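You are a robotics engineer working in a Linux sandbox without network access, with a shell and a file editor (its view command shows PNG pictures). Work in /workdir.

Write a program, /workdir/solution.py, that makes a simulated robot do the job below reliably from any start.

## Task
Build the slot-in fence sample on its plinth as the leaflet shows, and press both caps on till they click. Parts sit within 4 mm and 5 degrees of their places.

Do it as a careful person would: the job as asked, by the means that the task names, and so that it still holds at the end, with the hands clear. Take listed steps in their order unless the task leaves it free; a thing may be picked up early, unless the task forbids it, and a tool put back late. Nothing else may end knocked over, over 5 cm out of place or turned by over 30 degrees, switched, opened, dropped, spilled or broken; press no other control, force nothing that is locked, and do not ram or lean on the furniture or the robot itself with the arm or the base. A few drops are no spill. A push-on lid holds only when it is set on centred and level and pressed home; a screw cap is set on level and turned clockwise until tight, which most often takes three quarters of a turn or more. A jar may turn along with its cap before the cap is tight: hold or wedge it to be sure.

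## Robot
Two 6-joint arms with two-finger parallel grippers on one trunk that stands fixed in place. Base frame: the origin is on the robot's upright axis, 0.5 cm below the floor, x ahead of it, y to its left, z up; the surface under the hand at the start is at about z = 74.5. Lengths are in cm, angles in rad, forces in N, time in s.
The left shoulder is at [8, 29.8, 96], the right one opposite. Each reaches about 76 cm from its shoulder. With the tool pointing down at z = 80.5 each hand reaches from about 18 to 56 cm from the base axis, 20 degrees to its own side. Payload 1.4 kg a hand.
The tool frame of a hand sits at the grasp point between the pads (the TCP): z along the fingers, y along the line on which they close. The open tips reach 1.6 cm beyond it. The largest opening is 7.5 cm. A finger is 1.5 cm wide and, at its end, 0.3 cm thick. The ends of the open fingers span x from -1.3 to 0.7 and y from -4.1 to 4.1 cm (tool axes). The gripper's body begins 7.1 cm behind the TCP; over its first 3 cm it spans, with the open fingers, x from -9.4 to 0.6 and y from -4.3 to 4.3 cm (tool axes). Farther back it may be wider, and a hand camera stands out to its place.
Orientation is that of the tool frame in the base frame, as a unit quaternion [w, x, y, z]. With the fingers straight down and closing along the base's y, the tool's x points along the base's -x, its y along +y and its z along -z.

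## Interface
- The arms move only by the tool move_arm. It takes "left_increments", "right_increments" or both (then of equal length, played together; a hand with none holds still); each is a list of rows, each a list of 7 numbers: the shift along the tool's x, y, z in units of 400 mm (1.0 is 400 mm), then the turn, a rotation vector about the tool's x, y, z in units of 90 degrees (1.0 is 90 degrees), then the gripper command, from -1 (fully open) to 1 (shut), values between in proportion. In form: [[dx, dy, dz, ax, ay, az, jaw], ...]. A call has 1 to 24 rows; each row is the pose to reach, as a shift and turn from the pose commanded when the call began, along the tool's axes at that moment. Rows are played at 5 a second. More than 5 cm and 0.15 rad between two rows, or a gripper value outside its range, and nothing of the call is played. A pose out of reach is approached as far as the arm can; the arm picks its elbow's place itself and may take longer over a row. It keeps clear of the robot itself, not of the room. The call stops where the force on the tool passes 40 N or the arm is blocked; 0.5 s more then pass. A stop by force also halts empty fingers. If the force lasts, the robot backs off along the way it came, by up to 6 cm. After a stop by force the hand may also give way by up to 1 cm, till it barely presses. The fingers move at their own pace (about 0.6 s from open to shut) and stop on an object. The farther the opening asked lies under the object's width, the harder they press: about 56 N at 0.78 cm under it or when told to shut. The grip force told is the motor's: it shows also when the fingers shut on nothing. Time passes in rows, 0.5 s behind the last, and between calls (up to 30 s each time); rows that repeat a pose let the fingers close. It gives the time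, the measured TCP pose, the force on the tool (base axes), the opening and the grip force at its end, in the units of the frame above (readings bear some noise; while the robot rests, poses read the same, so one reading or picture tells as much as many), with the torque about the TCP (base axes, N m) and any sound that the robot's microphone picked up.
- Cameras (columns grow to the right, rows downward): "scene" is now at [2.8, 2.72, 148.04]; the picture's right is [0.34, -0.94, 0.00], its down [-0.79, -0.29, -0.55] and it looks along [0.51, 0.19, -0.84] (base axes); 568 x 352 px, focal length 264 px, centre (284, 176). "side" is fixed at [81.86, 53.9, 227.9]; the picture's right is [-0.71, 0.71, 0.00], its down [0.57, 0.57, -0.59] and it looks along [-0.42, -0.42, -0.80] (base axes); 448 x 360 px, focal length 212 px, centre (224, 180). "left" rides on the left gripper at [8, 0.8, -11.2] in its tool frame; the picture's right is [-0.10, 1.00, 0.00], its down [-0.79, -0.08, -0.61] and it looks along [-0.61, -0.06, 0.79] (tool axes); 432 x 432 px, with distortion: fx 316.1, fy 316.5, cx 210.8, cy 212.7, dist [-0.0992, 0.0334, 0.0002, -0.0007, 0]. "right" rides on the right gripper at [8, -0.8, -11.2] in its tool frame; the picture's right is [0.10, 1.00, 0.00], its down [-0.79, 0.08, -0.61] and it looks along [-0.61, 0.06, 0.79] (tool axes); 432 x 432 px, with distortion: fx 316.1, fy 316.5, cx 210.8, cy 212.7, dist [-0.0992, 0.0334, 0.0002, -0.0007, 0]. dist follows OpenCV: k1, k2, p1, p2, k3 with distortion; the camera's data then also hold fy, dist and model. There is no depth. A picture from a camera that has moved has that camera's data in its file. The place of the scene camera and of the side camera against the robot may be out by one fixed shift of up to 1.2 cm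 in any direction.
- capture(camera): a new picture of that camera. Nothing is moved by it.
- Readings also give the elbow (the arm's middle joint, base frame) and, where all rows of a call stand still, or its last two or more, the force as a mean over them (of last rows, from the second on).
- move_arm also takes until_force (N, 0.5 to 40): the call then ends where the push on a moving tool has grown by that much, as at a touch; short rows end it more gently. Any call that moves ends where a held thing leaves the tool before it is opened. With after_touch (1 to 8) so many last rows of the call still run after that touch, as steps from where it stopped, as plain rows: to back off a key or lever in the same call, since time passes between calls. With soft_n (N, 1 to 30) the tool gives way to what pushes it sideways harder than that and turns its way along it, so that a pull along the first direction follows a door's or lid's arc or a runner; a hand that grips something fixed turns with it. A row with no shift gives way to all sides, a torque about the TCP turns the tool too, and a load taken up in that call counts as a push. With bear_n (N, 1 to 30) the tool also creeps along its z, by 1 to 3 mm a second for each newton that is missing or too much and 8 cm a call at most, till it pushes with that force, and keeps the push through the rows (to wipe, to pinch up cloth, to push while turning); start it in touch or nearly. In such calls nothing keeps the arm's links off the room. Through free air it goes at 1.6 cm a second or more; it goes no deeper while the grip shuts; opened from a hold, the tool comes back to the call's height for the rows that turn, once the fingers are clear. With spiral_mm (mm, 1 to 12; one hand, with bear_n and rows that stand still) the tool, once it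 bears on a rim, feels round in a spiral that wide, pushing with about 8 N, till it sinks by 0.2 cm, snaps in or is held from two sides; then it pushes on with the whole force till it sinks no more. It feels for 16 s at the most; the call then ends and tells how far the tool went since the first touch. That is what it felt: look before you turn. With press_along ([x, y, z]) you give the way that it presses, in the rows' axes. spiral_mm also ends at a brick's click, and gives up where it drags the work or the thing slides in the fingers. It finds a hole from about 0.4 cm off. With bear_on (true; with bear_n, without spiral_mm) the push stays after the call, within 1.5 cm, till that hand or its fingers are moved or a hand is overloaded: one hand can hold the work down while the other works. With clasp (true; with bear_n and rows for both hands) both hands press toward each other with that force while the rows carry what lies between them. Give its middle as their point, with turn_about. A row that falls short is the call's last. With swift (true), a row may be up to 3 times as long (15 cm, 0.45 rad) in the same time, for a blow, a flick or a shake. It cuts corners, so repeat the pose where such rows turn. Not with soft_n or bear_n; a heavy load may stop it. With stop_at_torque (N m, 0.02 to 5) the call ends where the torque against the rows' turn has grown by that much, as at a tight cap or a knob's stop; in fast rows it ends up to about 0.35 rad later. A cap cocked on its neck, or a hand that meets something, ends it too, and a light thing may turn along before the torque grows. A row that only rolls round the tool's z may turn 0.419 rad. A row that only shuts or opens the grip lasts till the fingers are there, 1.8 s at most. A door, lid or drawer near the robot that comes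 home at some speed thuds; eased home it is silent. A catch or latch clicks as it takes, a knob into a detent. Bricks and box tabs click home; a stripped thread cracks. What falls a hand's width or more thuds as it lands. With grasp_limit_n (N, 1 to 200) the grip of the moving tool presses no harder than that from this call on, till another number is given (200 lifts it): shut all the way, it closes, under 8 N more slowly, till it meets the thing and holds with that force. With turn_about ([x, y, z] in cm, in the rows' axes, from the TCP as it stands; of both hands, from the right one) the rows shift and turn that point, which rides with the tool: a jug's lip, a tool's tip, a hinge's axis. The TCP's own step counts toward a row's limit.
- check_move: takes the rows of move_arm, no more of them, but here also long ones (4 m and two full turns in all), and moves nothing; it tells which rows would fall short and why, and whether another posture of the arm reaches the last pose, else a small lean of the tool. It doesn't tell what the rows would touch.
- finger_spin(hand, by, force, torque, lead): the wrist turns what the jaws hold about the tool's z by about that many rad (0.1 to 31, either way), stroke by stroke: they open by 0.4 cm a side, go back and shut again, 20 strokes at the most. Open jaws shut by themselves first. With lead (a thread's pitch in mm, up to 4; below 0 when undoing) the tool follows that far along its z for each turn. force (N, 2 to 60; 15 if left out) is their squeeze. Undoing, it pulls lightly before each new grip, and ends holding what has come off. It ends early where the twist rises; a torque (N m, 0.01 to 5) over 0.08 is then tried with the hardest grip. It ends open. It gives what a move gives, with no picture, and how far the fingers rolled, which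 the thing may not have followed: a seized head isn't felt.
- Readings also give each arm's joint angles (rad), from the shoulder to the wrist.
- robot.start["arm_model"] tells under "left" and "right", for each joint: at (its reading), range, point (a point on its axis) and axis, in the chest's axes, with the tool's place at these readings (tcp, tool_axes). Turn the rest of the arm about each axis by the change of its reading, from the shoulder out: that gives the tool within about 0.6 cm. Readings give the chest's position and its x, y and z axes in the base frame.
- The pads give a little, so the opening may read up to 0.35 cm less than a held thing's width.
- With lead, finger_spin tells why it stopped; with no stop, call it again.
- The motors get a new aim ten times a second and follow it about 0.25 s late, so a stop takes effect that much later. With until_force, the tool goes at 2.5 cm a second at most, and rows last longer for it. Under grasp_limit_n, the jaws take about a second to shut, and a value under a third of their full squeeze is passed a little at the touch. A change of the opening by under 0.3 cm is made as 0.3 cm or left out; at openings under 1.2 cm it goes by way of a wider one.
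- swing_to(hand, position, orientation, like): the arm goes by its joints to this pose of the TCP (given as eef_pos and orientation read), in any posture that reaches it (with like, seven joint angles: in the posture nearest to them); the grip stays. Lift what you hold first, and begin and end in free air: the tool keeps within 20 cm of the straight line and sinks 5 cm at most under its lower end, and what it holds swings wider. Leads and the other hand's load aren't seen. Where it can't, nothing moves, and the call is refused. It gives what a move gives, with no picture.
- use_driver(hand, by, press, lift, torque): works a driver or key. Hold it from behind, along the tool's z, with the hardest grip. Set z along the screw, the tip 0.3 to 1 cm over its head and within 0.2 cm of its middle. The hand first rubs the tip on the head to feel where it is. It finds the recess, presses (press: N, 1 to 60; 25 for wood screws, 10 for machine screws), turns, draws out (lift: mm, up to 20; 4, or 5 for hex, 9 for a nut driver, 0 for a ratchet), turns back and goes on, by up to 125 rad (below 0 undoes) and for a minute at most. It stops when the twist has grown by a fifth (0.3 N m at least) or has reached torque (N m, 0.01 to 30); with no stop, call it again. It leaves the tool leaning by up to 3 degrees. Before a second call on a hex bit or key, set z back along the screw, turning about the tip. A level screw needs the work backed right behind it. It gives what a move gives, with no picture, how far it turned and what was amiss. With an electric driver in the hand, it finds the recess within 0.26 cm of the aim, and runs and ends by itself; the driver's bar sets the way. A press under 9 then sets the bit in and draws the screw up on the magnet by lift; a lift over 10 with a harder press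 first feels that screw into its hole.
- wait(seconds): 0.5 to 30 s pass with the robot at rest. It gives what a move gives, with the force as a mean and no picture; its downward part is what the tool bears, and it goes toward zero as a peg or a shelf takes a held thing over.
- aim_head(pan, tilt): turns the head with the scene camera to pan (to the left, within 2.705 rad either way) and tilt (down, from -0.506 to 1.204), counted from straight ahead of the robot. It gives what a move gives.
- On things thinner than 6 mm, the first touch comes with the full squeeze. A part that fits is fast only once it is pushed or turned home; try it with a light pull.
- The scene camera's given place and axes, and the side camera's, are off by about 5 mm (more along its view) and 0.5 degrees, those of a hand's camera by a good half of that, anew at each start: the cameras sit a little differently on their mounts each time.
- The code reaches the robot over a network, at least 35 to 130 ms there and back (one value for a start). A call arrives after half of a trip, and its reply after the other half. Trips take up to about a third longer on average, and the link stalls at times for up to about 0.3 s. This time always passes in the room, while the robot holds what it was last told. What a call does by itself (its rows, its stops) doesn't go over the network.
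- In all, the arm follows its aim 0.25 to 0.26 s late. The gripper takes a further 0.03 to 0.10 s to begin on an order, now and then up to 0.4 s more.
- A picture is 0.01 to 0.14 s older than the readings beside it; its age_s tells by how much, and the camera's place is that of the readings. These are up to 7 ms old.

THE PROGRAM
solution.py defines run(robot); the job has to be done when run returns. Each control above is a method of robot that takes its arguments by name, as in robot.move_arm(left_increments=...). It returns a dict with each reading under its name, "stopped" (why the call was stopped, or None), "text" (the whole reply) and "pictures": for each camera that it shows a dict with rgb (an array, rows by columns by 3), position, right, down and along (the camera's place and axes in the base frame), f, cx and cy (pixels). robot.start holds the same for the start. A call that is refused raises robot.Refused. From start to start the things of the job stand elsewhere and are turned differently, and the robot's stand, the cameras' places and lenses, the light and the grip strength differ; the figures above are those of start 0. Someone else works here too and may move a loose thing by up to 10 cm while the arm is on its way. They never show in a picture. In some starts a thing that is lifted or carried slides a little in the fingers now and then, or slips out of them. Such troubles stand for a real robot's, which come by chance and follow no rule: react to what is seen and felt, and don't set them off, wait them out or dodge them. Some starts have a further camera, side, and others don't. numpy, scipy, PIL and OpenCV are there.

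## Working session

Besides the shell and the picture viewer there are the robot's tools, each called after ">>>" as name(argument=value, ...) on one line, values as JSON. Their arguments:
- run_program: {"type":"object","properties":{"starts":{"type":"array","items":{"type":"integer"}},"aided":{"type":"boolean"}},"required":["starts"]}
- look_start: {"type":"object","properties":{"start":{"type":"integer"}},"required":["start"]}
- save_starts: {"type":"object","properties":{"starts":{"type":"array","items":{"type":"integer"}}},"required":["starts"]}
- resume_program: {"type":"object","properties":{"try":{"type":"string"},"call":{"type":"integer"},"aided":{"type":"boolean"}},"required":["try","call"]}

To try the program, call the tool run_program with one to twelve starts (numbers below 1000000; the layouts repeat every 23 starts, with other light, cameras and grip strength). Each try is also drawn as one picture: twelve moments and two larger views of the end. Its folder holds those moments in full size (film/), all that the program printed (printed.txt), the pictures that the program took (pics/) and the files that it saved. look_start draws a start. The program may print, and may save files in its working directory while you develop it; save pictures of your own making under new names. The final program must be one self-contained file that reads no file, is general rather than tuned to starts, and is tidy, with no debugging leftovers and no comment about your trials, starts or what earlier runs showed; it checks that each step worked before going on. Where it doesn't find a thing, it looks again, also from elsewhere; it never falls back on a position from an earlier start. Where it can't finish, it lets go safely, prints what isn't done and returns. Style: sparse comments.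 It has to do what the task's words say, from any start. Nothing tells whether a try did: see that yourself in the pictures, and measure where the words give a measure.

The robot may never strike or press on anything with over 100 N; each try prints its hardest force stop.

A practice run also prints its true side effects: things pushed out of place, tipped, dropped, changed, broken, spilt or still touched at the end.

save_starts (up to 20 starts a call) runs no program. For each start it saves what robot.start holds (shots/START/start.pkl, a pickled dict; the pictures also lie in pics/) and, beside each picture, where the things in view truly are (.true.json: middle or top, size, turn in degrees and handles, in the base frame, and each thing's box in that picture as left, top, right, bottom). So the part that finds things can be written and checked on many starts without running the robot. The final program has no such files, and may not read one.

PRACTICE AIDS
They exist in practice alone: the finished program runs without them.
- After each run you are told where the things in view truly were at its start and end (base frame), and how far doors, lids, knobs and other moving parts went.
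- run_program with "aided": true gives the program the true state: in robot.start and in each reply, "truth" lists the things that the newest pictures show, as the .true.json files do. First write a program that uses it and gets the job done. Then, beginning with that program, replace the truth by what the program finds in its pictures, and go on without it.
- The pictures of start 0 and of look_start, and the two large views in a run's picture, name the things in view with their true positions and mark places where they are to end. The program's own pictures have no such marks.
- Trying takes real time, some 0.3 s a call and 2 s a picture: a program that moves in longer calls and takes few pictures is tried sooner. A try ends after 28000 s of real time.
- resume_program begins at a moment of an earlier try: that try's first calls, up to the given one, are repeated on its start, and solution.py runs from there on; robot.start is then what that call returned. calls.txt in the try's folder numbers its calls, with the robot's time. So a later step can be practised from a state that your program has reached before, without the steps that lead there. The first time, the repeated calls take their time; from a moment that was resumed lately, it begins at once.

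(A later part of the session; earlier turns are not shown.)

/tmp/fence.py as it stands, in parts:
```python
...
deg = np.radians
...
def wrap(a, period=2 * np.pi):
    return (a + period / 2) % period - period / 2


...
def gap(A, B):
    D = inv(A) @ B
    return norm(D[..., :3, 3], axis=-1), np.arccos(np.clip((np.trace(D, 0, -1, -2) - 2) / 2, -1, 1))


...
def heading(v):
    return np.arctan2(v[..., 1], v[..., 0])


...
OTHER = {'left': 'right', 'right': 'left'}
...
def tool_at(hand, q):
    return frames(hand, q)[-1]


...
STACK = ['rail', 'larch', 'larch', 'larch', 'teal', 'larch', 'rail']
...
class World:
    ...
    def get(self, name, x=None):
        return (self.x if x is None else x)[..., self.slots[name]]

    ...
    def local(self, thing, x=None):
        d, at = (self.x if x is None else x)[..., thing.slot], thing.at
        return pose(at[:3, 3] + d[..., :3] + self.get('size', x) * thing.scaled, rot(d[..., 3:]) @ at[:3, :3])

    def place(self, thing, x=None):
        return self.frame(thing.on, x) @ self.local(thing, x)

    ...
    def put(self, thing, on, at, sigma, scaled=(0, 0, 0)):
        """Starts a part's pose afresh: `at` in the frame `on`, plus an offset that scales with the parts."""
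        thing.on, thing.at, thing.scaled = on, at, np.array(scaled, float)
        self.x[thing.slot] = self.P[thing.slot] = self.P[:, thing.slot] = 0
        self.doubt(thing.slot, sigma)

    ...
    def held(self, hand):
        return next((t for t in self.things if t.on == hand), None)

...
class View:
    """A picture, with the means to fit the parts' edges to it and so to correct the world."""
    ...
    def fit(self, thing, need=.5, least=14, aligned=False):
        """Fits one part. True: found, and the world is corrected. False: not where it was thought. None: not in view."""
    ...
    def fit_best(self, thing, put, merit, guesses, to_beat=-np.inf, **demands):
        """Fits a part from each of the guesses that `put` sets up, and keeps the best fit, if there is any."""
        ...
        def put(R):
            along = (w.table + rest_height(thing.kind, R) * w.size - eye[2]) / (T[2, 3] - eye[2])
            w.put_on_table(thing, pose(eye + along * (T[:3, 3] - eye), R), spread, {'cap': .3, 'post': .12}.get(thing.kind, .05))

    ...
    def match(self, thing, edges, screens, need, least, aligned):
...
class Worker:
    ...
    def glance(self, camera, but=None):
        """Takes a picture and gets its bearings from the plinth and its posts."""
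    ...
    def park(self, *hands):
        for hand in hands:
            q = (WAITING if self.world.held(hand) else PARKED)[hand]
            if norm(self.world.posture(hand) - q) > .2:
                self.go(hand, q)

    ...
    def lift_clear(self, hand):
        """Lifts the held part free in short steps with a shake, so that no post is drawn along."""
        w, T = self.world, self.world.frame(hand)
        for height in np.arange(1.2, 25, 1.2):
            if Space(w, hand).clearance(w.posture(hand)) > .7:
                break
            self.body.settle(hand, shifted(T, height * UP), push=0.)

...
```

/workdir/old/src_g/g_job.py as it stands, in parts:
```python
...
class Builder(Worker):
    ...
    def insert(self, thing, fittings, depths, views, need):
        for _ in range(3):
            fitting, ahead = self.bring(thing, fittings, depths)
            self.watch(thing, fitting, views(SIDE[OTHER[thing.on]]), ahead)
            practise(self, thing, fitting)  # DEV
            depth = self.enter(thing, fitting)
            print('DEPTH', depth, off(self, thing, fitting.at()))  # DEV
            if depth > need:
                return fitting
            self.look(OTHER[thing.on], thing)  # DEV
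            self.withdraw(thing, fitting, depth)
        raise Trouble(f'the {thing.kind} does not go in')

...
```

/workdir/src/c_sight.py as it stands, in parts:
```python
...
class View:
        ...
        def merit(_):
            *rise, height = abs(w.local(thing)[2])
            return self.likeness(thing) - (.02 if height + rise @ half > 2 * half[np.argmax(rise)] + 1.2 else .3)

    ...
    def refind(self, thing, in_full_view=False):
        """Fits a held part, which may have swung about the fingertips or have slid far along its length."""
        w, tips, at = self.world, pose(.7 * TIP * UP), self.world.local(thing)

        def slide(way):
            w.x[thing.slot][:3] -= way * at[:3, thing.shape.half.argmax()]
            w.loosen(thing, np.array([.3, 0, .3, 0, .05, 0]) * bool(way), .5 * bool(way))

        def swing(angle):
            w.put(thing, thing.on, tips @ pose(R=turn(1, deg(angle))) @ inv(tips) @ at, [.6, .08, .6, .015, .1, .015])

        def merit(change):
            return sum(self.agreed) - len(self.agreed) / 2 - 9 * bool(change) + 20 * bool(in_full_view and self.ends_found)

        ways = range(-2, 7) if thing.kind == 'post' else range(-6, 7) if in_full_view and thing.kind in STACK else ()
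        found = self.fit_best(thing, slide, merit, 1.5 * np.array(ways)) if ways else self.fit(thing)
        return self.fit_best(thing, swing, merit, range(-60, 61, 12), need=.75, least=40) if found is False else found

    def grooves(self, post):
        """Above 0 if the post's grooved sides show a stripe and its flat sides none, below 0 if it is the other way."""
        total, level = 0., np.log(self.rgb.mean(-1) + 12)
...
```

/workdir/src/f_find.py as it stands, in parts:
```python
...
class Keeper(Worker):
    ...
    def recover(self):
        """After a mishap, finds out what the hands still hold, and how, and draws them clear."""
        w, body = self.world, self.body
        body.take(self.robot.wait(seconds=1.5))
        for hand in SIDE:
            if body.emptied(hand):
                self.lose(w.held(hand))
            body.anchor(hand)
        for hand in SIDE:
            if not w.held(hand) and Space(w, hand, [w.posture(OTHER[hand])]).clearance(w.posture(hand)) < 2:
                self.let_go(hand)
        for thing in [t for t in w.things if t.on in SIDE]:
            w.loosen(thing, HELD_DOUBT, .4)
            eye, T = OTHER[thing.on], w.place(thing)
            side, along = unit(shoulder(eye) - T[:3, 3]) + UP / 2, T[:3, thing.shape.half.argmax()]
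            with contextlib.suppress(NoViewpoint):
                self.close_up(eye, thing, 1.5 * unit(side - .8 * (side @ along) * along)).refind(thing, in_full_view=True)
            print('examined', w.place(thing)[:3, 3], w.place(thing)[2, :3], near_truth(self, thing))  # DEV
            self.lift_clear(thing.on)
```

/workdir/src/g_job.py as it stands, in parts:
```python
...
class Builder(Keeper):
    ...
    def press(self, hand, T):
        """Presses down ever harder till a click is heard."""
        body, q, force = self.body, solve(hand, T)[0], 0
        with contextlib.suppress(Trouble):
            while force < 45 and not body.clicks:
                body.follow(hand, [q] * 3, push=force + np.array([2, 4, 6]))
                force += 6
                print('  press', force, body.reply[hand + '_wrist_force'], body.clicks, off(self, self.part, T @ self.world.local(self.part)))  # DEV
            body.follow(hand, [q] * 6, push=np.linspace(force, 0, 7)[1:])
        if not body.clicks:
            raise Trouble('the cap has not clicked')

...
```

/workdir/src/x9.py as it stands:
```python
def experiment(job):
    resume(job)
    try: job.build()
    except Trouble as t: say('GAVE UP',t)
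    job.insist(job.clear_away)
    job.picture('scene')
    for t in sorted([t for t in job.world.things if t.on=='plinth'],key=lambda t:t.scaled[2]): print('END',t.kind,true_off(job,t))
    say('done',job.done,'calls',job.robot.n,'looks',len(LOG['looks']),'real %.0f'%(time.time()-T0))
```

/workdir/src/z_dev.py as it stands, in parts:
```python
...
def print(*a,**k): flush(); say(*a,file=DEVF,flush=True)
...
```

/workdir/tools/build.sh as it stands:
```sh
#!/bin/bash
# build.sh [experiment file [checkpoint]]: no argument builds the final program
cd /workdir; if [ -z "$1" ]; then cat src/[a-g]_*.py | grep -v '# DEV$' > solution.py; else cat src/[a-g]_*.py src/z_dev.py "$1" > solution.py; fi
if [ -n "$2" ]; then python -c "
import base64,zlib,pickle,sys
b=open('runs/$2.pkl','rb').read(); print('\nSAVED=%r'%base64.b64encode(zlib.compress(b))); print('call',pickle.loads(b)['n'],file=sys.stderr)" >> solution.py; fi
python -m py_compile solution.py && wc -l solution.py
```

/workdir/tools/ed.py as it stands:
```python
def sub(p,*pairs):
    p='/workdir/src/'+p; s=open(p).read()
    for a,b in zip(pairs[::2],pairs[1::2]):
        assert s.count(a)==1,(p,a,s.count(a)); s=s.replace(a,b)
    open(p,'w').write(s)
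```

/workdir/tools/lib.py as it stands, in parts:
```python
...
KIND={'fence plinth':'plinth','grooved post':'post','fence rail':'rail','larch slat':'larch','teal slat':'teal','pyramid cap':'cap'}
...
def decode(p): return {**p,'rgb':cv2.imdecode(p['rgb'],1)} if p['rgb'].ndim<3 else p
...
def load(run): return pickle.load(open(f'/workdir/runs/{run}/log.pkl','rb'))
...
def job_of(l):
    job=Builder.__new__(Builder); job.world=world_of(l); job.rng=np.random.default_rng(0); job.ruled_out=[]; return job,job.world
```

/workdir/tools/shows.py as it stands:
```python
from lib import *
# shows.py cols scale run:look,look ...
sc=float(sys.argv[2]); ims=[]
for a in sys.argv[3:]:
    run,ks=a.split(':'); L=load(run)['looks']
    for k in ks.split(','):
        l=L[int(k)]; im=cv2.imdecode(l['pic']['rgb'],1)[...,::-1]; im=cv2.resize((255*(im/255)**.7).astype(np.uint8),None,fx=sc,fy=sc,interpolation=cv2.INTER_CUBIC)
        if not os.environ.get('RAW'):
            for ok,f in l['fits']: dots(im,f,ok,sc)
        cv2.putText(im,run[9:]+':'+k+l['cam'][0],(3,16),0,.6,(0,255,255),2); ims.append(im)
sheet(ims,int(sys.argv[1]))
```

```bash
cd /workdir/tools && export OMP_NUM_THREADS=1 && python shows.py 4 .9 037_start113:39,40,41,42,43,44,46,47 && awk '/stuck in the gr/,/CHECKPOINT p3/' ../runs/037_start113/dev.txt | cut -c1-220 | head -24; grep -E 'look (38|39|40|41|42|43) @' ../runs/037_start113/dev.txt | cut -c1-260; python - <<'E'
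from lib import *
L=load('037_start113')
for m in L['moves']:
    if 174<=m['n']<=215: print(m['n'],m['h'][0],len(m['aims']),m['F'],tool_at(m['h'],m['q'])[:3,3].round(1),(tool_at(m['h'],m['aims'][-1])[:3,3]-tool_at(m['h'],m['q'])[:3,3]).round(1))
for k in range(40,47): print(k,[(t['name'][:8],t['centre'],t['yaw'],t['tilt']) for t in L['looks'][k]['truth'] if t['centre'][2]>79 and 'leaf' not in t['name']])
E
```

```text
TROUBLE the rail stuck in the grooves
  anchor right False 0.36 0.027
  look 44 @ 197 l | plinth n116 s2.7 0.90 z2 | post! n102 s1.5 0.40 z2 | post n58 s1.2 0.94 z20 +! n18 s0.9 0.50 z0 | rail! n36 s4.6 0.78 z23 | rail! n43 s5.8 0.78 z22 | rail n47 s6.0 0.82 z9 +! n12 s7.3 0.44 z22 | rail 
examined [54.57 16.55 85.38] [-0.04  0.01  1.  ] true [53.5, 16.5, 85.3] y-87.0 t2
   ! 199 None {'right hand out of reach, approached as far as the arm can': 'row 2 (row 2: the arm would meet the other arm; short by 1.8 cm and 0.035 rad)'}
  anchor left True 0.38 0.021
  look 45 @ 203 s | plinth n26 s0.7 1.00 z0 | larch n21 s0.7 1.00 z0 | larch n24 s0.8 1.00 z0 + n6 s0.7 1.00 z0 | teal n24 s0.6 0.75 z0 + n6 s0.6 1.00 z0 | larch n24 s0.5 1.00 z0 | rail n16 s0.6 1.00 z0
  anchor right True 0.92 0.021
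low [-1.  1.  0.] grip right [-0.38  0.92 -0.    0.49 -0.84  0.03]
  look 46 @ 209 l | plinth! n87 s3.3 0.42 z16 | post! n59 s6.3 0.32 z1 | post! n54 s2.8 0.24 z14
  obs False 0.54 off mm [-0.  0.  0.] deg [ 0.  0. -0.]
  look 47 @ 211 l | post! n71 s5.3 0.30 z6 | post! n41 s3.5 0.59 z29
  obs False 0.54 off mm [-0.  0.  0.] deg [ 0.  0. -0.]
  anchor left False 2.91 0.122
  look 48 @ 214 l +! n59 s7.3 0.52 z31
  obs False 0.54 off mm [-0.  0.  0.] deg [ 0.  0. -0.]
TROUBLE the rail is not made out over its place
  look 49 @ 217 l | post! n25 s6.6 0.33 z3 | post! n53 s3.7 0.40 z7 + n18 s8.8 0.71 z2 + n17 s9.3 0.85 z9 | rail! n45 s4.5 0.43 z80 | rail n24 s4.8 0.62 z2 +! n24 s7.4 0.33 z0 | rail n31 s5.1 0.76 z2 + n28 s7.9 0.93 z14 
examined [53.85 15.52 99.97] [ 0.09 -0.37  0.92] true [52.9, 15.7, 100.0] y-89.0 t22
  look 50 @ 219 s | plinth! n29 s1.0 0.18 z1
GONE plinth [54.31 15.83 72.9 ]
GONE rail [46.59 48.64 73.7 ]
  seek plinth [45.05 22.23 72.91] 0.39 table [ 0. -0.  1.]
  seek rail [45.27 51.1  73.7 ] 0.84 table [-0.  0.  1.]
  look 38 @ 157 r | plinth n141 s6.3 0.94 z2 | post n59 s1.2 1.00 z0 + n11 s0.4 1.00 z0 | rail n99 s8.9 0.86 z3 + n12 s4.5 1.00 z1
  look 39 @ 159 r | plinth n151 s1.8 0.98 z0 + n26 s0.7 0.92 z0 | post n55 s0.5 1.00 z0 + n16 s0.3 1.00 z0 | rail n96 s6.2 0.84 z1 + n12 s1.2 0.83 z0
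  look 40 @ 169 l | plinth n95 s3.2 0.97 z1 | post n91 s2.2 0.69 z2 + n53 s1.5 0.80 z0 | post n65 s0.8 0.98 z1 + n14 s0.4 0.75 z0 + n59 s6.8 0.94 z12
  look 41 @ 171 l | post n61 s2.8 0.93 z1 + n64 s2.0 0.80 z1 | post n54 s0.8 1.00 z1 | rail n57 s0.6 0.53 z0 +! n32 s2.5 0.60 z2
  look 42 @ 173 l | post n69 s3.0 0.99 z2 + n45 s2.6 0.98 z0 | rail n38 s1.2 0.62 z2 + n15 s3.8 0.73 z3
  look 43 @ 177 l | post n68 s1.9 1.00 z1 + n45 s0.9 1.00 z0 | rail! n31 s3.9 0.37 z19
174 r 3 [1.6, 3.6, -0.4] [53.6 15.5 98.5] [ 0.3 -0.   2.3]
176 r 32 [-1.3, -2.8, -0.1] [54.1 15.6 95.1] [ 0.3  0.  -0.5]
178 r 5 [-2.1, -2.2, 1.3] [53.8 15.9 91.2] [ 0.1  0.1 -0.4]
179 r 6 [-1.3, -1.0, 1.3] [54.  16.  87.6] [ 0.5 -0.6 -0.9]
180 r 15 [-0.6, 0.7, -0.7] [54.  16.  87.7] [ 0.2 -0.   1. ]
181 r 5 [-5.8, -4.3, 3.9] [54.1 16.1 85.5] [ 0.4 -0.7 -2.1]
182 r 15 [0.1, 0.9, -1.2] [53.8 16.1 85.9] [ 0.2 -0.   1. ]
183 r 5 [-7.5, -6.7, 7.0] [53.9 16.2 84.9] [ 0.2 -0.5 -3.3]
184 r 15 [0.6, 1.8, -1.6] [53.9 16.1 85.3] [ 0.2 -0.   1.2]
185 r 5 [-7.5, -5.6, 5.5] [53.9 16.3 84.5] [ 0.5 -0.9 -3.2]
186 r 15 [-1.0, -1.7, 0.4] [53.7 16.1 84.9] [ 0.3 -0.   1.1]
187 r 5 [-8.0, -6.4, 6.3] [53.8 16.3 84.1] [ 0.6 -0.9 -3.4]
188 r 15 [-3.6, -2.4, 2.0] [53.8 16.1 84.6] [ 0.3 -0.   1.1]
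189 r 5 [-9.0, -5.7, 4.4] [53.8 16.3 84. ] [ 0.6 -0.9 -3.5]
190 r 15 [0.6, 1.2, -0.7] [53.8 16.  84.5] [ 0.2 -0.   1.1]
191 r 5 [-10.2, -6.5, 6.2] [53.9 16.3 84. ] [ 0.5 -0.9 -3.7]
192 r 15 [1.4, 1.1, -2.4] [53.8 16.1 84.4] [ 0.3 -0.   1.2]
196 l 34 [-1.6, -0.1, -0.9] [44.1 23.  97.8] [ 0.  -0.4 -0.1]
198 r 15 [3.2, 4.7, -3.4] [53.5 16.3 84.6] [ 0.4 -0.   1.9]
199 r 15 [0.6, 3.1, -3.4] [53.7 16.2 84.8] [0.1 0.2 2.9]
202 l 25 [0.0, -1.4, -0.9] [ 10.6  55.5 106. ] [-0.1 -0.1  0.1]
205 r 21 [-0.1, 0.4, -1.5] [ 52.9  14.6 104. ] [ 0.2 -0.3  2. ]
206 r 4 [0.7, -0.3, 0.2] [52.9 14.8 99.8] [ 0.3  0.1 -0.6]
208 l 25 [-3.7, 0.0, -1.7] [ 51.8  29.5 103.3] [ 0.1 -0.2 -0.2]
210 l 13 [1.8, 1.1, 1.0] [ 48.2  30.  104.4] [-0.1  0.1  0.5]
212 l 17 [0.8, 6.9, -2.1] [48.3 31.9 96.5] [-1.  -2.8  0.7]
40 [('grooved ', [52.8, 26.3, 86.2], -89.0, 0), ('grooved ', [53.3, 5.7, 86.2], -89.0, 0), ('fence ra', [52.8, 16.6, 100.3], -87.0, 23)]
41 [('grooved ', [52.8, 26.3, 86.2], -89.0, 0), ('grooved ', [53.3, 5.7, 86.2], -89.0, 0), ('fence ra', [52.8, 16.6, 100.3], -87.0, 23)]
42 [('grooved ', [52.8, 26.3, 86.2], -89.0, 0), ('grooved ', [53.3, 5.7, 86.2], -89.0, 0), ('fence ra', [52.8, 16.6, 100.3], -87.0, 23)]
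43 [('grooved ', [52.7, 26.3, 86.3], -88.0, 1), ('grooved ', [53.3, 5.3, 86.3], -89.0, 2), ('fence ra', [53.7, 16.2, 95.9], -83.0, 2)]
44 [('grooved ', [52.9, 26.8, 86.3], -89.0, 3), ('grooved ', [53.3, 5.2, 86.3], -89.0, 3), ('fence ra', [53.5, 16.5, 85.3], -87.0, 2)]
45 [('grooved ', [52.8, 26.8, 86.3], -89.0, 3), ('grooved ', [53.3, 5.2, 86.3], -89.0, 3), ('fence ra', [53.5, 16.5, 85.4], -86.0, 2)]
46 [('grooved ', [41.5, 35.9, 86.2], -78.0, 0), ('grooved ', [45.9, 15.8, 86.2], -78.0, 0), ('fence ra', [52.8, 15.7, 100.0], -89.0, 22)]
```

View /workdir/v/a.png

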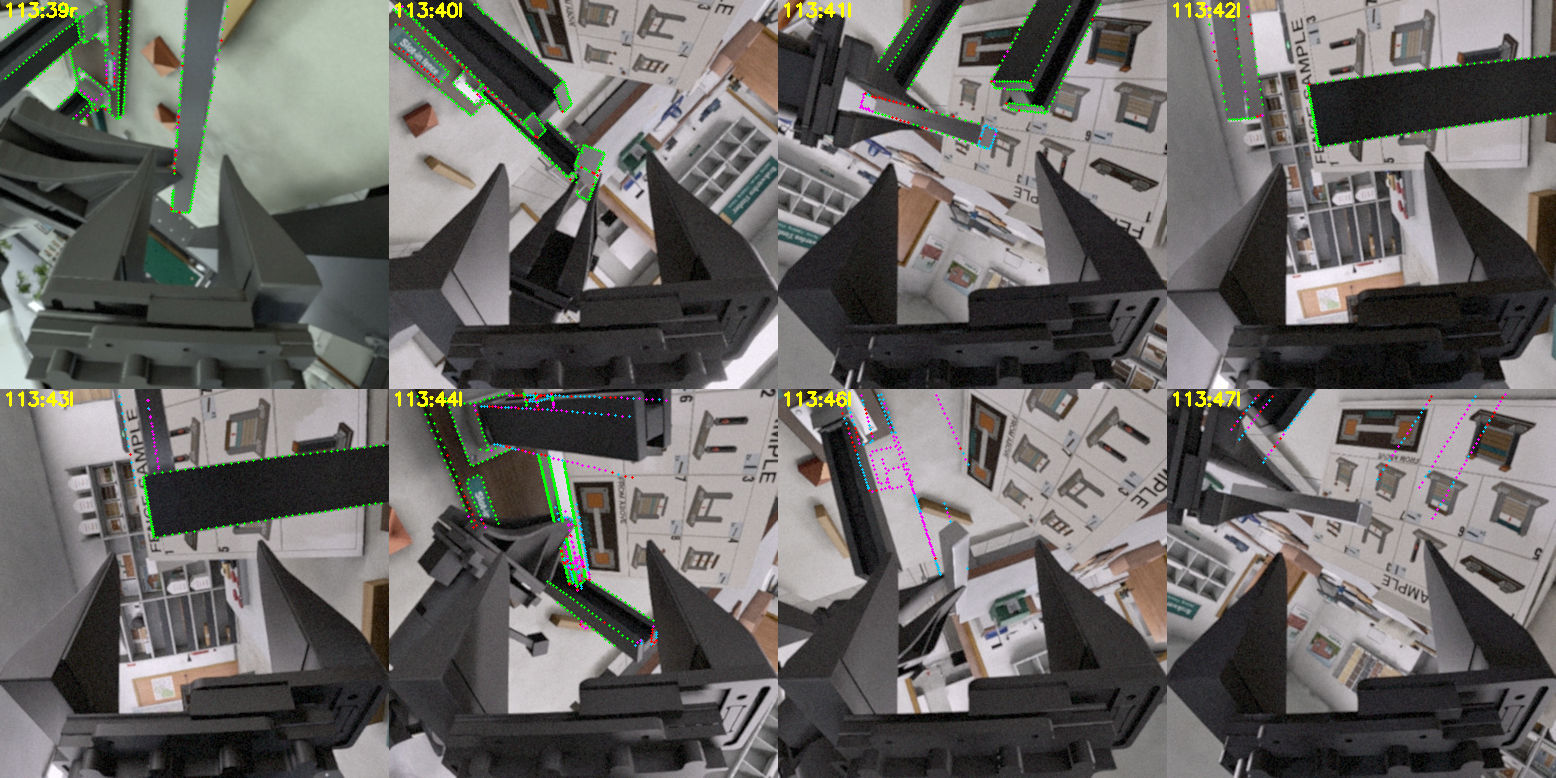

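```bash
cd /workdir/tools && export OMP_NUM_THREADS=1 && cat lib.py && python - <<'E'
import re,glob
for r in sorted(glob.glob('../runs/03[67]_*'))+sorted(glob.glob('../runs/029_*')):
    lines=open(r+'/dev.txt').read().split('\n'); cur=[]
    for i,l in enumerate(lines):
        if l.startswith('  obs'):
            p=lines[i-1]; k=re.match(r'  look (\d+)',p)
            m=re.findall(r'\| (rail|larch|teal)(!?) n(\d+) s([\d.]+) ([\d.]+) z(\d+)( \+!? n\d+ s[\d.]+ [\d.]+ z\d+)?',p)
            cur.append((k and k[1],m[0] if m else None))
        if l.startswith('DEPTH') or l.startswith('TROUBLE'):
            if l.startswith('DEPTH') and l.split()[1] in('rail','larch','teal'):
                if any(m is None or float(m[4])<.7 for k,m in cur):
                    print(r[8:],l.split()[1],' | '.join(k+(' n%s s%s %s z%s%s'%m[2:] if m else ' -') for k,m in cur))
            cur=[]
E
```

```text
import glob,pickle,os,sys,time
_src=''.join(open(f).read() for f in sorted(glob.glob('/workdir/src/[a-g]_*.py')))
open('/tmp/fence.py','w').write(_src); sys.path.insert(0,'/tmp')
from fence import *
np.set_printoptions(precision=3,suppress=True,linewidth=220)
KIND={'fence plinth':'plinth','grooved post':'post','fence rail':'rail','larch slat':'larch','teal slat':'teal','pyramid cap':'cap'}
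def meas(r,h):
    w,x,y,z=r[h+'_orientation']; return pose(r[h+'_eef_pos'],Rotation.from_quat([x,y,z,w]).as_matrix())
def take(w,r):
    for h in SIDE: w.moved(h,np.delete(np.array(r[h+'_joint angles']),2)); w.opening[h]=r[h+'_opening']
def decode(p): return {**p,'rgb':cv2.imdecode(p['rgb'],1)} if p['rgb'].ndim<3 else p
def canvas(v,sc=2): return cv2.resize((255*(v.rgb[...,::-1].clip(0,255)/255)**.7).astype(np.uint8),None,fx=sc,fy=sc,interpolation=cv2.INTER_CUBIC)
def dots(im,l,ok,sc=2):
    for p,a,f in zip(l['u'],l['agree'],l['found']): cv2.circle(im,tuple(np.round((p+.5)*sc-.5).astype(int)),0,((0,255,0) if ok else (255,200,0)) if a else (0,0,255) if f else (255,0,255),2)
def sheet(ims,cols,out='/workdir/v/a.png'):
    h=max(i.shape[0] for i in ims);w=max(i.shape[1] for i in ims); M=np.zeros((-(-len(ims)//cols)*h,cols*w,3),np.uint8)
    for k,i in enumerate(ims): M[k//cols*h:k//cols*h+i.shape[0],k%cols*w:k%cols*w+i.shape[1]]=i
    cv2.imwrite(out,M)
import zlib
def load(run): return pickle.load(open(f'/workdir/runs/{run}/log.pkl','rb'))
def world_of(l):
    d=pickle.loads(zlib.decompress(l['world'])); w=World(74.)
    for k,v in d.items():
        if k!='things': setattr(w,k,v)
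    w.P=w.L.astype(float)@w.L.T.astype(float)
    for t,e in zip(w.things,d['things']): t.__dict__.update(e)
    return w
def view_of(l): w=world_of(l); return w,View(w,l['cam'],decode(l['pic']))
def overlay(v,sc=2):
    im=canvas(v,sc); w=v.world
    for t in w.known():
        e,p,u,n,o=v.marks(t,v.seen_as(t),[])
        for a in u: cv2.circle(im,tuple(np.round((a+.5)*sc-.5).astype(int)),0,{'rail':(0,0,255),'post':(0,255,255)}.get(t.kind,(0,255,0)),2)
    return im
def job_of(l):
    job=Builder.__new__(Builder); job.world=world_of(l); job.rng=np.random.default_rng(0); job.ruled_out=[]; return job,job.world
036_start100 rail 47 - | 48 n23 s1.1 0.87 z1 + n24 s1.9 0.93 z2
036_start100 larch 61 - | 62 n40 s0.6 0.90 z0 + n38 s1.4 1.00 z0 | 63 n25 s0.9 1.00 z0 + n36 s1.3 1.00 z1
036_start100 rail 114 n32 s5.8 0.68 z1 +! n35 s4.3 0.62 z1 | 115 n106 s2.5 0.63 z0 + n31 s6.5 0.87 z0
036_start101 rail 39 n32 s4.3 0.94 z4 + n29 s3.5 0.91 z2 | 40 - | 41 -
036_start101 larch 76 n27 s5.4 0.69 z4 + n48 s3.3 1.00 z1 | 77 n27 s0.8 0.76 z2 + n43 s1.2 0.87 z0
036_start102 larch 72 n44 s6.0 0.98 z2 + n52 s4.7 0.95 z2 | 73 n45 s2.0 0.47 z3 | 74 n22 s2.3 1.00 z5 + n35 s1.6 1.00 z0
036_start102 rail 105 n24 s3.4 0.67 z1 + n31 s3.9 0.89 z1 | 106 n65 s1.5 0.89 z0 + n28 s2.2 0.85 z0 | 107 n36 s1.3 0.88 z1 + n17 s1.1 1.00 z0
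036_start103 larch 75 n24 s5.1 0.74 z1 + n45 s3.1 1.00 z4 | 76 n20 s1.0 0.67 z1 + n33 s0.9 0.88 z3 | 77 -
036_start104 rail 40 n37 s5.3 0.79 z0 + n31 s4.3 0.95 z1 | 41 n81 s2.6 0.44 z1 | 42 n45 s4.1 0.97 z2 + n21 s1.4 0.95 z2
036_start105 rail 39 n48 s4.6 0.71 z0 + n26 s4.2 1.00 z1 | 40 - | 41 n19 s0.8 0.86 z0 + n29 s0.8 0.93 z1
036_start105 larch 50 n22 s4.1 0.59 z0 + n37 s3.0 0.95 z0 | 51 n22 s1.2 0.94 z1 + n33 s1.0 0.78 z0
036_start105 larch 60 - | 61 n26 s1.2 0.90 z0 + n42 s1.4 0.93 z1 | 62 n36 s2.4 0.89 z1 + n33 s1.3 0.97 z0
036_start105 teal 81 - | 82 n29 s0.6 1.00 z0 + n48 s0.8 0.97 z1 | 83 -
036_start105 larch 92 - | 93 n38 s0.8 0.84 z8 +! n51 s1.6 0.63 z1 | 94 n35 s0.6 0.62 z1 + n35 s4.0 0.90 z0
036_start105 rail 108 n19 s3.4 0.57 z2 + n31 s3.8 0.95 z5 | 109 n37 s0.7 0.84 z1 + n24 s1.1 1.00 z0 | 110 n31 s0.5 0.94 z2 + n22 s1.4 0.85 z4
036_start106 larch 65 n24 s4.3 0.56 z1 + n46 s3.1 0.94 z3 | 66 n49 s0.8 0.69 z1 + n36 s1.6 1.00 z6
036_start107 teal 80 - | 81 n45 s0.7 0.93 z5 + n45 s1.4 1.00 z2 | 82 n35 s0.9 0.95 z2 + n34 s1.3 0.90 z2
036_start108 rail 44 n16 s4.9 0.86 z0 + n35 s2.5 0.95 z2 | 45 n18 s0.9 0.63 z0 + n20 s1.0 0.82 z1 | 46 n37 s0.6 0.85 z1 + n20 s0.7 1.00 z2
036_start108 larch 65 - | 66 n36 s1.0 0.96 z1 + n40 s1.7 1.00 z0
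036_start109 rail 40 n33 s5.4 0.68 z1 + n34 s4.0 0.83 z3 | 41 n42 s1.5 0.79 z6 + n29 s1.0 0.89 z2
036_start109 rail 106 n40 s4.4 0.71 z1 + n26 s4.0 0.86 z1 | 107 n99 s1.9 0.69 z3 + n30 s1.1 0.95 z0
036_start110 rail 40 - | 41 n33 s3.1 0.87 z2 + n18 s2.5 0.86 z7 | 42 n37 s1.0 0.80 z8 + n8 s0.7 0.86 z2
036_start110 rail 56 n24 s4.5 0.63 z1 + n30 s3.1 0.89 z1 | 57 n50 s1.3 0.77 z3 + n21 s1.7 0.85 z0
036_start110 larch 66 - | 67 - | 68 -
036_start110 larch 87 n27 s5.1 0.87 z0 + n46 s3.1 0.97 z1 | 88 n16 s1.2 0.62 z0 + n29 s1.1 1.00 z0 | 89 n24 s0.7 0.92 z2 + n42 s1.1 1.00 z4
036_start111 teal 79 n74 s3.4 0.43 z1 | 80 n62 s0.9 0.35 z1 | 81 n21 s2.0 1.00 z0 +! n36 s1.0 0.58 z2
036_start111 rail 96 n47 s3.5 0.23 z41 | 97 n61 s1.2 0.70 z1 + n21 s1.0 0.83 z1
037_start104 larch 60 - | 61 - | 62 n47 s0.7 0.77 z1 + n37 s1.2 0.76 z10
037_start104 larch 71 n34 s5.3 0.88 z2 + n46 s3.7 1.00 z1 | 72 -
037_start112 larch 60 n43 s7.0 0.98 z1 + n51 s6.1 0.95 z2 | 61 n50 s2.0 0.63 z5 + n45 s0.7 0.83 z4
037_start112 larch 70 n75 s6.3 0.95 z3 + n49 s5.8 0.95 z2 | 71 n44 s2.1 0.61 z0 + n44 s0.7 0.81 z1
037_start112 larch 90 n21 s7.2 0.53 z1 + n67 s3.0 0.82 z7 | 91 n69 s1.9 0.53 z2 +! n41 s2.3 0.65 z0 | 92 n33 s1.4 0.76 z3 + n38 s3.2 1.00 z1
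037_start113 rail 40 - | 41 n57 s0.6 0.53 z0 +! n32 s2.5 0.60 z2 | 42 n38 s1.2 0.62 z2 + n15 s3.8 0.73 z3
037_start113 rail 56 n26 s5.6 0.76 z2 + n38 s3.8 0.84 z0 | 57 n51 s1.3 0.63 z4 + n20 s2.3 1.00 z0
037_start113 rail 111 n42 s5.6 0.97 z0 + n39 s4.1 0.84 z1 | 112 n43 s2.0 0.67 z1 + n21 s1.4 1.00 z1
037_start114 larch 55 - | 56 n43 s1.1 0.86 z1 + n47 s2.2 1.00 z1
037_start114 larch 76 - | 77 n32 s1.0 0.95 z1 + n29 s1.5 0.94 z1
037_start116 rail 41 - | 42 n66 s2.0 0.83 z3 + n27 s2.8 0.71 z2 | 43 n63 s1.0 0.87 z0 + n12 s0.9 1.00 z0
037_start117 larch 55 n32 s6.3 0.67 z1 + n53 s4.2 0.88 z0 | 56 n70 s2.0 0.80 z1 + n37 s1.6 0.93 z2
037_start117 larch 65 n40 s5.9 0.56 z1 + n47 s4.5 0.82 z1 | 66 n44 s1.3 0.76 z0 + n38 s0.7 0.95 z2
037_start117 larch 75 n36 s6.0 0.50 z3 + n47 s4.3 0.80 z1 | 76 n43 s1.4 0.73 z0 + n43 s0.8 1.00 z2
037_start117 larch 95 n30 s5.3 0.55 z0 + n45 s3.7 0.88 z0 | 96 n45 s1.4 0.77 z1 + n45 s0.9 0.96 z2 | 97 n26 s0.5 0.94 z1 + n33 s1.0 0.94 z0
037_start118 rail 43 n76 s3.8 0.32 z2 | 44 n31 s1.1 0.80 z4 + n30 s1.5 0.94 z2 | 45 n16 s0.7 0.88 z0 + n33 s1.1 1.00 z5
037_start120 larch 83 n56 s5.9 0.94 z13 + n47 s4.5 0.97 z1 | 84 - | 85 n17 s0.4 0.69 z0 + n38 s0.8 0.93 z1
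037_start120 rail 114 n34 s4.9 0.99 z0 + n32 s3.7 0.96 z1 | 115 - | 116 n20 s0.6 0.79 z3 +! n23 s1.1 0.55 z0
037_start121 rail 40 n34 s5.4 0.81 z1 + n38 s3.8 0.92 z0 | 41 n42 s1.3 0.57 z4 + n30 s1.0 0.83 z1 | 42 -
037_start122 rail 49 - | 50 n35 s1.0 0.63 z1 + n26 s2.0 0.94 z1 | 51 n27 s0.5 0.93 z0 + n7 s0.6 0.80 z0
037_start122 larch 74 n61 s5.6 0.91 z0 + n42 s5.5 1.00 z0 | 75 n59 s2.5 0.68 z1 + n37 s1.1 1.00 z0
037_start122 larch 84 n18 s5.6 1.00 z1 + n51 s3.0 0.98 z1 | 85 n59 s0.9 0.01 z14 | 86 n32 s1.3 1.00 z1 + n36 s2.3 0.97 z0
029_start46 larch 59 n69 s5.6 0.95 z1 + n44 s5.7 0.93 z1 | 60 n61 s1.6 0.69 z1 + n38 s0.6 0.90 z2
029_start47 larch 73 - | 74 n23 s0.9 0.74 z1 + n30 s1.4 1.00 z1
029_start48 larch 50 n33 s5.5 0.62 z1 + n47 s4.4 0.76 z2 | 51 n55 s1.7 0.67 z1 + n46 s1.0 1.00 z3
029_start48 larch 60 n33 s6.4 0.56 z1 + n52 s4.5 0.90 z1 | 61 n43 s1.3 0.75 z1 + n48 s0.8 1.00 z1
029_start48 larch 70 n32 s6.0 0.62 z1 + n51 s4.3 0.83 z0 | 71 n45 s1.1 0.74 z0 + n45 s0.7 1.00 z3
029_start48 larch 94 - | 95 n17 s0.6 1.00 z2 + n14 s1.7 0.77 z0 | 96 n39 s0.6 0.98 z1
029_start48 rail 105 n41 s6.2 0.94 z1 + n35 s4.4 1.00 z1 | 106 n36 s1.4 0.93 z0 + n29 s0.6 1.00 z1 | 107 n68 s0.7 0.11 z0
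029_start48 rail 110 n93 s4.0 0.36 z5 | 111 n71 s3.6 0.70 z1 +! n28 s6.1 0.50 z5 | 112 n37 s2.7 0.92 z3 + n25 s8.3 0.84 z0
029_start49 rail 40 - | 41 - | 42 n39 s0.8 0.82 z1 + n27 s0.9 0.71 z2
029_start51 larch 76 n37 s5.7 0.93 z2 + n42 s4.7 0.97 z1 | 77 - | 78 -
029_start52 rail 44 n28 s5.7 1.00 z1 + n37 s4.2 0.97 z1 | 45 -
029_start52 larch 54 n40 s3.8 0.57 z2 + n49 s4.7 1.00 z2 | 55 n32 s0.5 1.00 z0 + n54 s0.5 0.97 z0 | 56 n24 s1.3 0.94 z1 + n42 s1.7 1.00 z1
029_start52 larch 75 n29 s5.5 0.62 z2 + n50 s3.4 0.87 z1 | 76 n36 s1.0 0.59 z4 + n37 s1.1 0.83 z4
029_start52 larch 79 - | 80 n53 s0.6 0.92 z1 + n34 s1.6 0.81 z0
029_start53 rail 42 - | 43 n24 s1.0 0.72 z4 + n33 s1.5 0.90 z3 | 44 n16 s0.4 0.71 z0 + n25 s0.8 0.92 z4
029_start53 larch 73 n58 s5.3 0.96 z1 + n39 s5.3 0.92 z1 | 74 n34 s1.6 0.64 z1 +! n27 s0.5 0.62 z0
029_start53 rail 111 n57 s5.5 0.83 z1 + n31 s5.3 0.86 z1 | 112 -
029_start54 rail 40 n16 s5.0 0.69 z1 + n34 s3.0 1.00 z4 | 41 n36 s1.1 0.87 z5 +! n29 s1.3 0.61 z2 | 42 n24 s0.5 0.71 z0 +! n23 s1.4 0.55 z6
029_start54 rail 105 n43 s4.5 0.62 z1 + n26 s4.2 0.73 z0 | 106 n111 s2.9 0.66 z0 + n25 s2.0 1.00 z0 | 107 n32 s1.4 0.95 z8 +! n23 s0.9 0.62 z0
029_start55 larch 54 n21 s4.8 0.58 z1 + n59 s2.6 0.87 z3 | 55 n56 s1.6 0.87 z0 + n35 s1.6 0.97 z1
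029_start55 larch 64 - | 65 n37 s0.6 0.49 z1 | 66 n38 s2.3 1.00 z5 + n23 s1.8 1.00 z5
029_start55 larch 69 n38 s3.1 0.92 z8 + n42 s5.0 0.86 z13 | 70 n45 s1.3 0.62 z2 + n37 s0.7 0.90 z2
029_start58 larch 59 - | 60 - | 61 n26 s0.8 0.70 z0 + n41 s1.2 0.95 z6
029_start58 rail 100 n44 s5.2 0.69 z3 + n30 s4.8 0.93 z1 | 101 n79 s1.4 0.94 z1 + n17 s1.3 0.90 z2
029_start59 rail 38 n45 s3.4 0.37 z5 | 39 n26 s0.9 0.26 z0 | 40 n25 s1.6 0.25 z0
029_start59 larch 49 n35 s4.0 0.72 z1 + n32 s3.4 0.95 z1 | 50 n28 s1.2 0.69 z1 +! n31 s1.2 0.59 z2 | 51 n35 s0.7 0.85 z1 + n26 s1.4 0.88 z1
029_start59 rail 100 - | 101 n52 s0.9 0.80 z3 + n29 s2.0 0.86 z1
```

```bash
cd /workdir/tools && export OMP_NUM_THREADS=1 && cat > wf.py <<'E'
from lib import *
import re
sys.modules['fence'].print=lambda *a,**k:None
def rel(l,w,t):
    tr=[x for x in l['truth'] if KIND.get(x['name'])==t.kind and x['centre'][2]>92]; ps=[x for x in l['truth'] if KIND.get(x['name'])=='post']
    if not tr or not ps: return ''
    tr=max(tr,key=lambda x:x['centre'][2]); T=w.place(t); P=w.place(w.plinth)
    return '%.1f'%np.degrees(wrap(heading(T[:3,0])-heading(P[:3,0]),np.pi))+'/%d'%round(np.degrees(wrap(deg(tr['yaw']-ps[0]['yaw']),np.pi)))
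n=0
for r in sum([sorted(glob.glob('../runs/%s*'%a)) for a in sys.argv[1:]],[]):
    lines=open(r+'/dev.txt').read().split('\n'); L=load(r[8:])['looks']
    for i,s in enumerate(lines):
        if not s.startswith('  obs'): continue
        k=re.match(r'  look (\d+)',lines[i-1])
        if not k: continue
        l=L[int(k[1])]; job,w=job_of(l); t=w.held(OTHER[l['cam']])
        if t.kind not in STACK: continue
        job.picture=lambda cam:View(w,cam,decode(l['pic'])); v=job.glance(l['cam']); at=w.local(t)
        if not v.fit(t): continue
        n+=1
        if np.mean(v.agreed)>.7: continue
        m0,a0,e0,T0,r0=sum(v.agreed)-len(v.agreed)/2,np.mean(v.agreed),v.ends_found,w.local(t),rel(l,w,t)
        ok=v.fit_best(t,lambda _:w.put(t,t.on,at,[.6,.08,.6,.015,.1,.015]),lambda _:sum(v.agreed)-len(v.agreed)/2,[0,0],need=.75,least=20)
        if ok: print(r[8:],k[1],t.kind,'%.0f %.2f %s -> %.0f %.2f %s'%(m0,a0,e0,sum(v.agreed)-len(v.agreed)/2,np.mean(v.agreed),v.ends_found),'moved %.2f %.1f'%(gap(T0,w.local(t))[0],np.degrees(gap(T0,w.local(t))[1])),r0,rel(l,w,t))
print(n)
E
(python wf.py 036 > /tmp/a.txt &  python wf.py 037 > /tmp/b.txt; wait); cat /tmp/a.txt /tmp/b.txt
```

```text
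036_start108 45 rail 6 0.64 True -> 12 0.84 None moved 0.07 1.3 -0.9/-1 -2.1/-1
036_start109 107 rail 18 0.64 False -> 30 0.79 True moved 0.30 1.0 -1.5/-1 -1.0/-1
197
037_start112 91 larch 22 0.70 False -> 6 0.55 False moved 0.74 3.9 0.0/1 3.8/1
037_start113 42 rail 10 0.68 True -> 32 0.98 True moved 0.61 5.0 -3.3/2 1.4/2
189
```

```bash
cd /workdir/tools && export OMP_NUM_THREADS=1 && python - <<'E'
from ed import sub
sub('c_sight.py',"""if ways else self.fit(thing)
""","""if ways else self.fit(thing)
        if found and thing.kind in STACK and np.mean(self.agreed) < .7:
            if 'NOREFIT' in globals(): return found  # DEV
            self.fit_best(thing, swing, merit, (0, 0), merit(0) + 9, need=.75, least=20)
""")
sub('f_find.py',"""            self.lift_clear(thing.on)
""","""            self.park(eye)
            self.lift_clear(thing.on)
""")
sub('g_job.py',"""            with contextlib.suppress(Trouble):
                self.recover()
""","""            for _ in range(3):
                with contextlib.suppress(Trouble):
                    self.recover()
                    break
""")
E
cd .. && (echo "def experiment(job):
    if any(t['name']=='fence plinth' and t['centre'][:2]==[53.1,16.0] for t in job.robot.start['truth']): globals()['NOREFIT']=1; say('no refit')"; tail -n +2 src/x9.py) > src/x13.py && tools/build.sh src/x13.py
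```

```text
1995 solution.py
```

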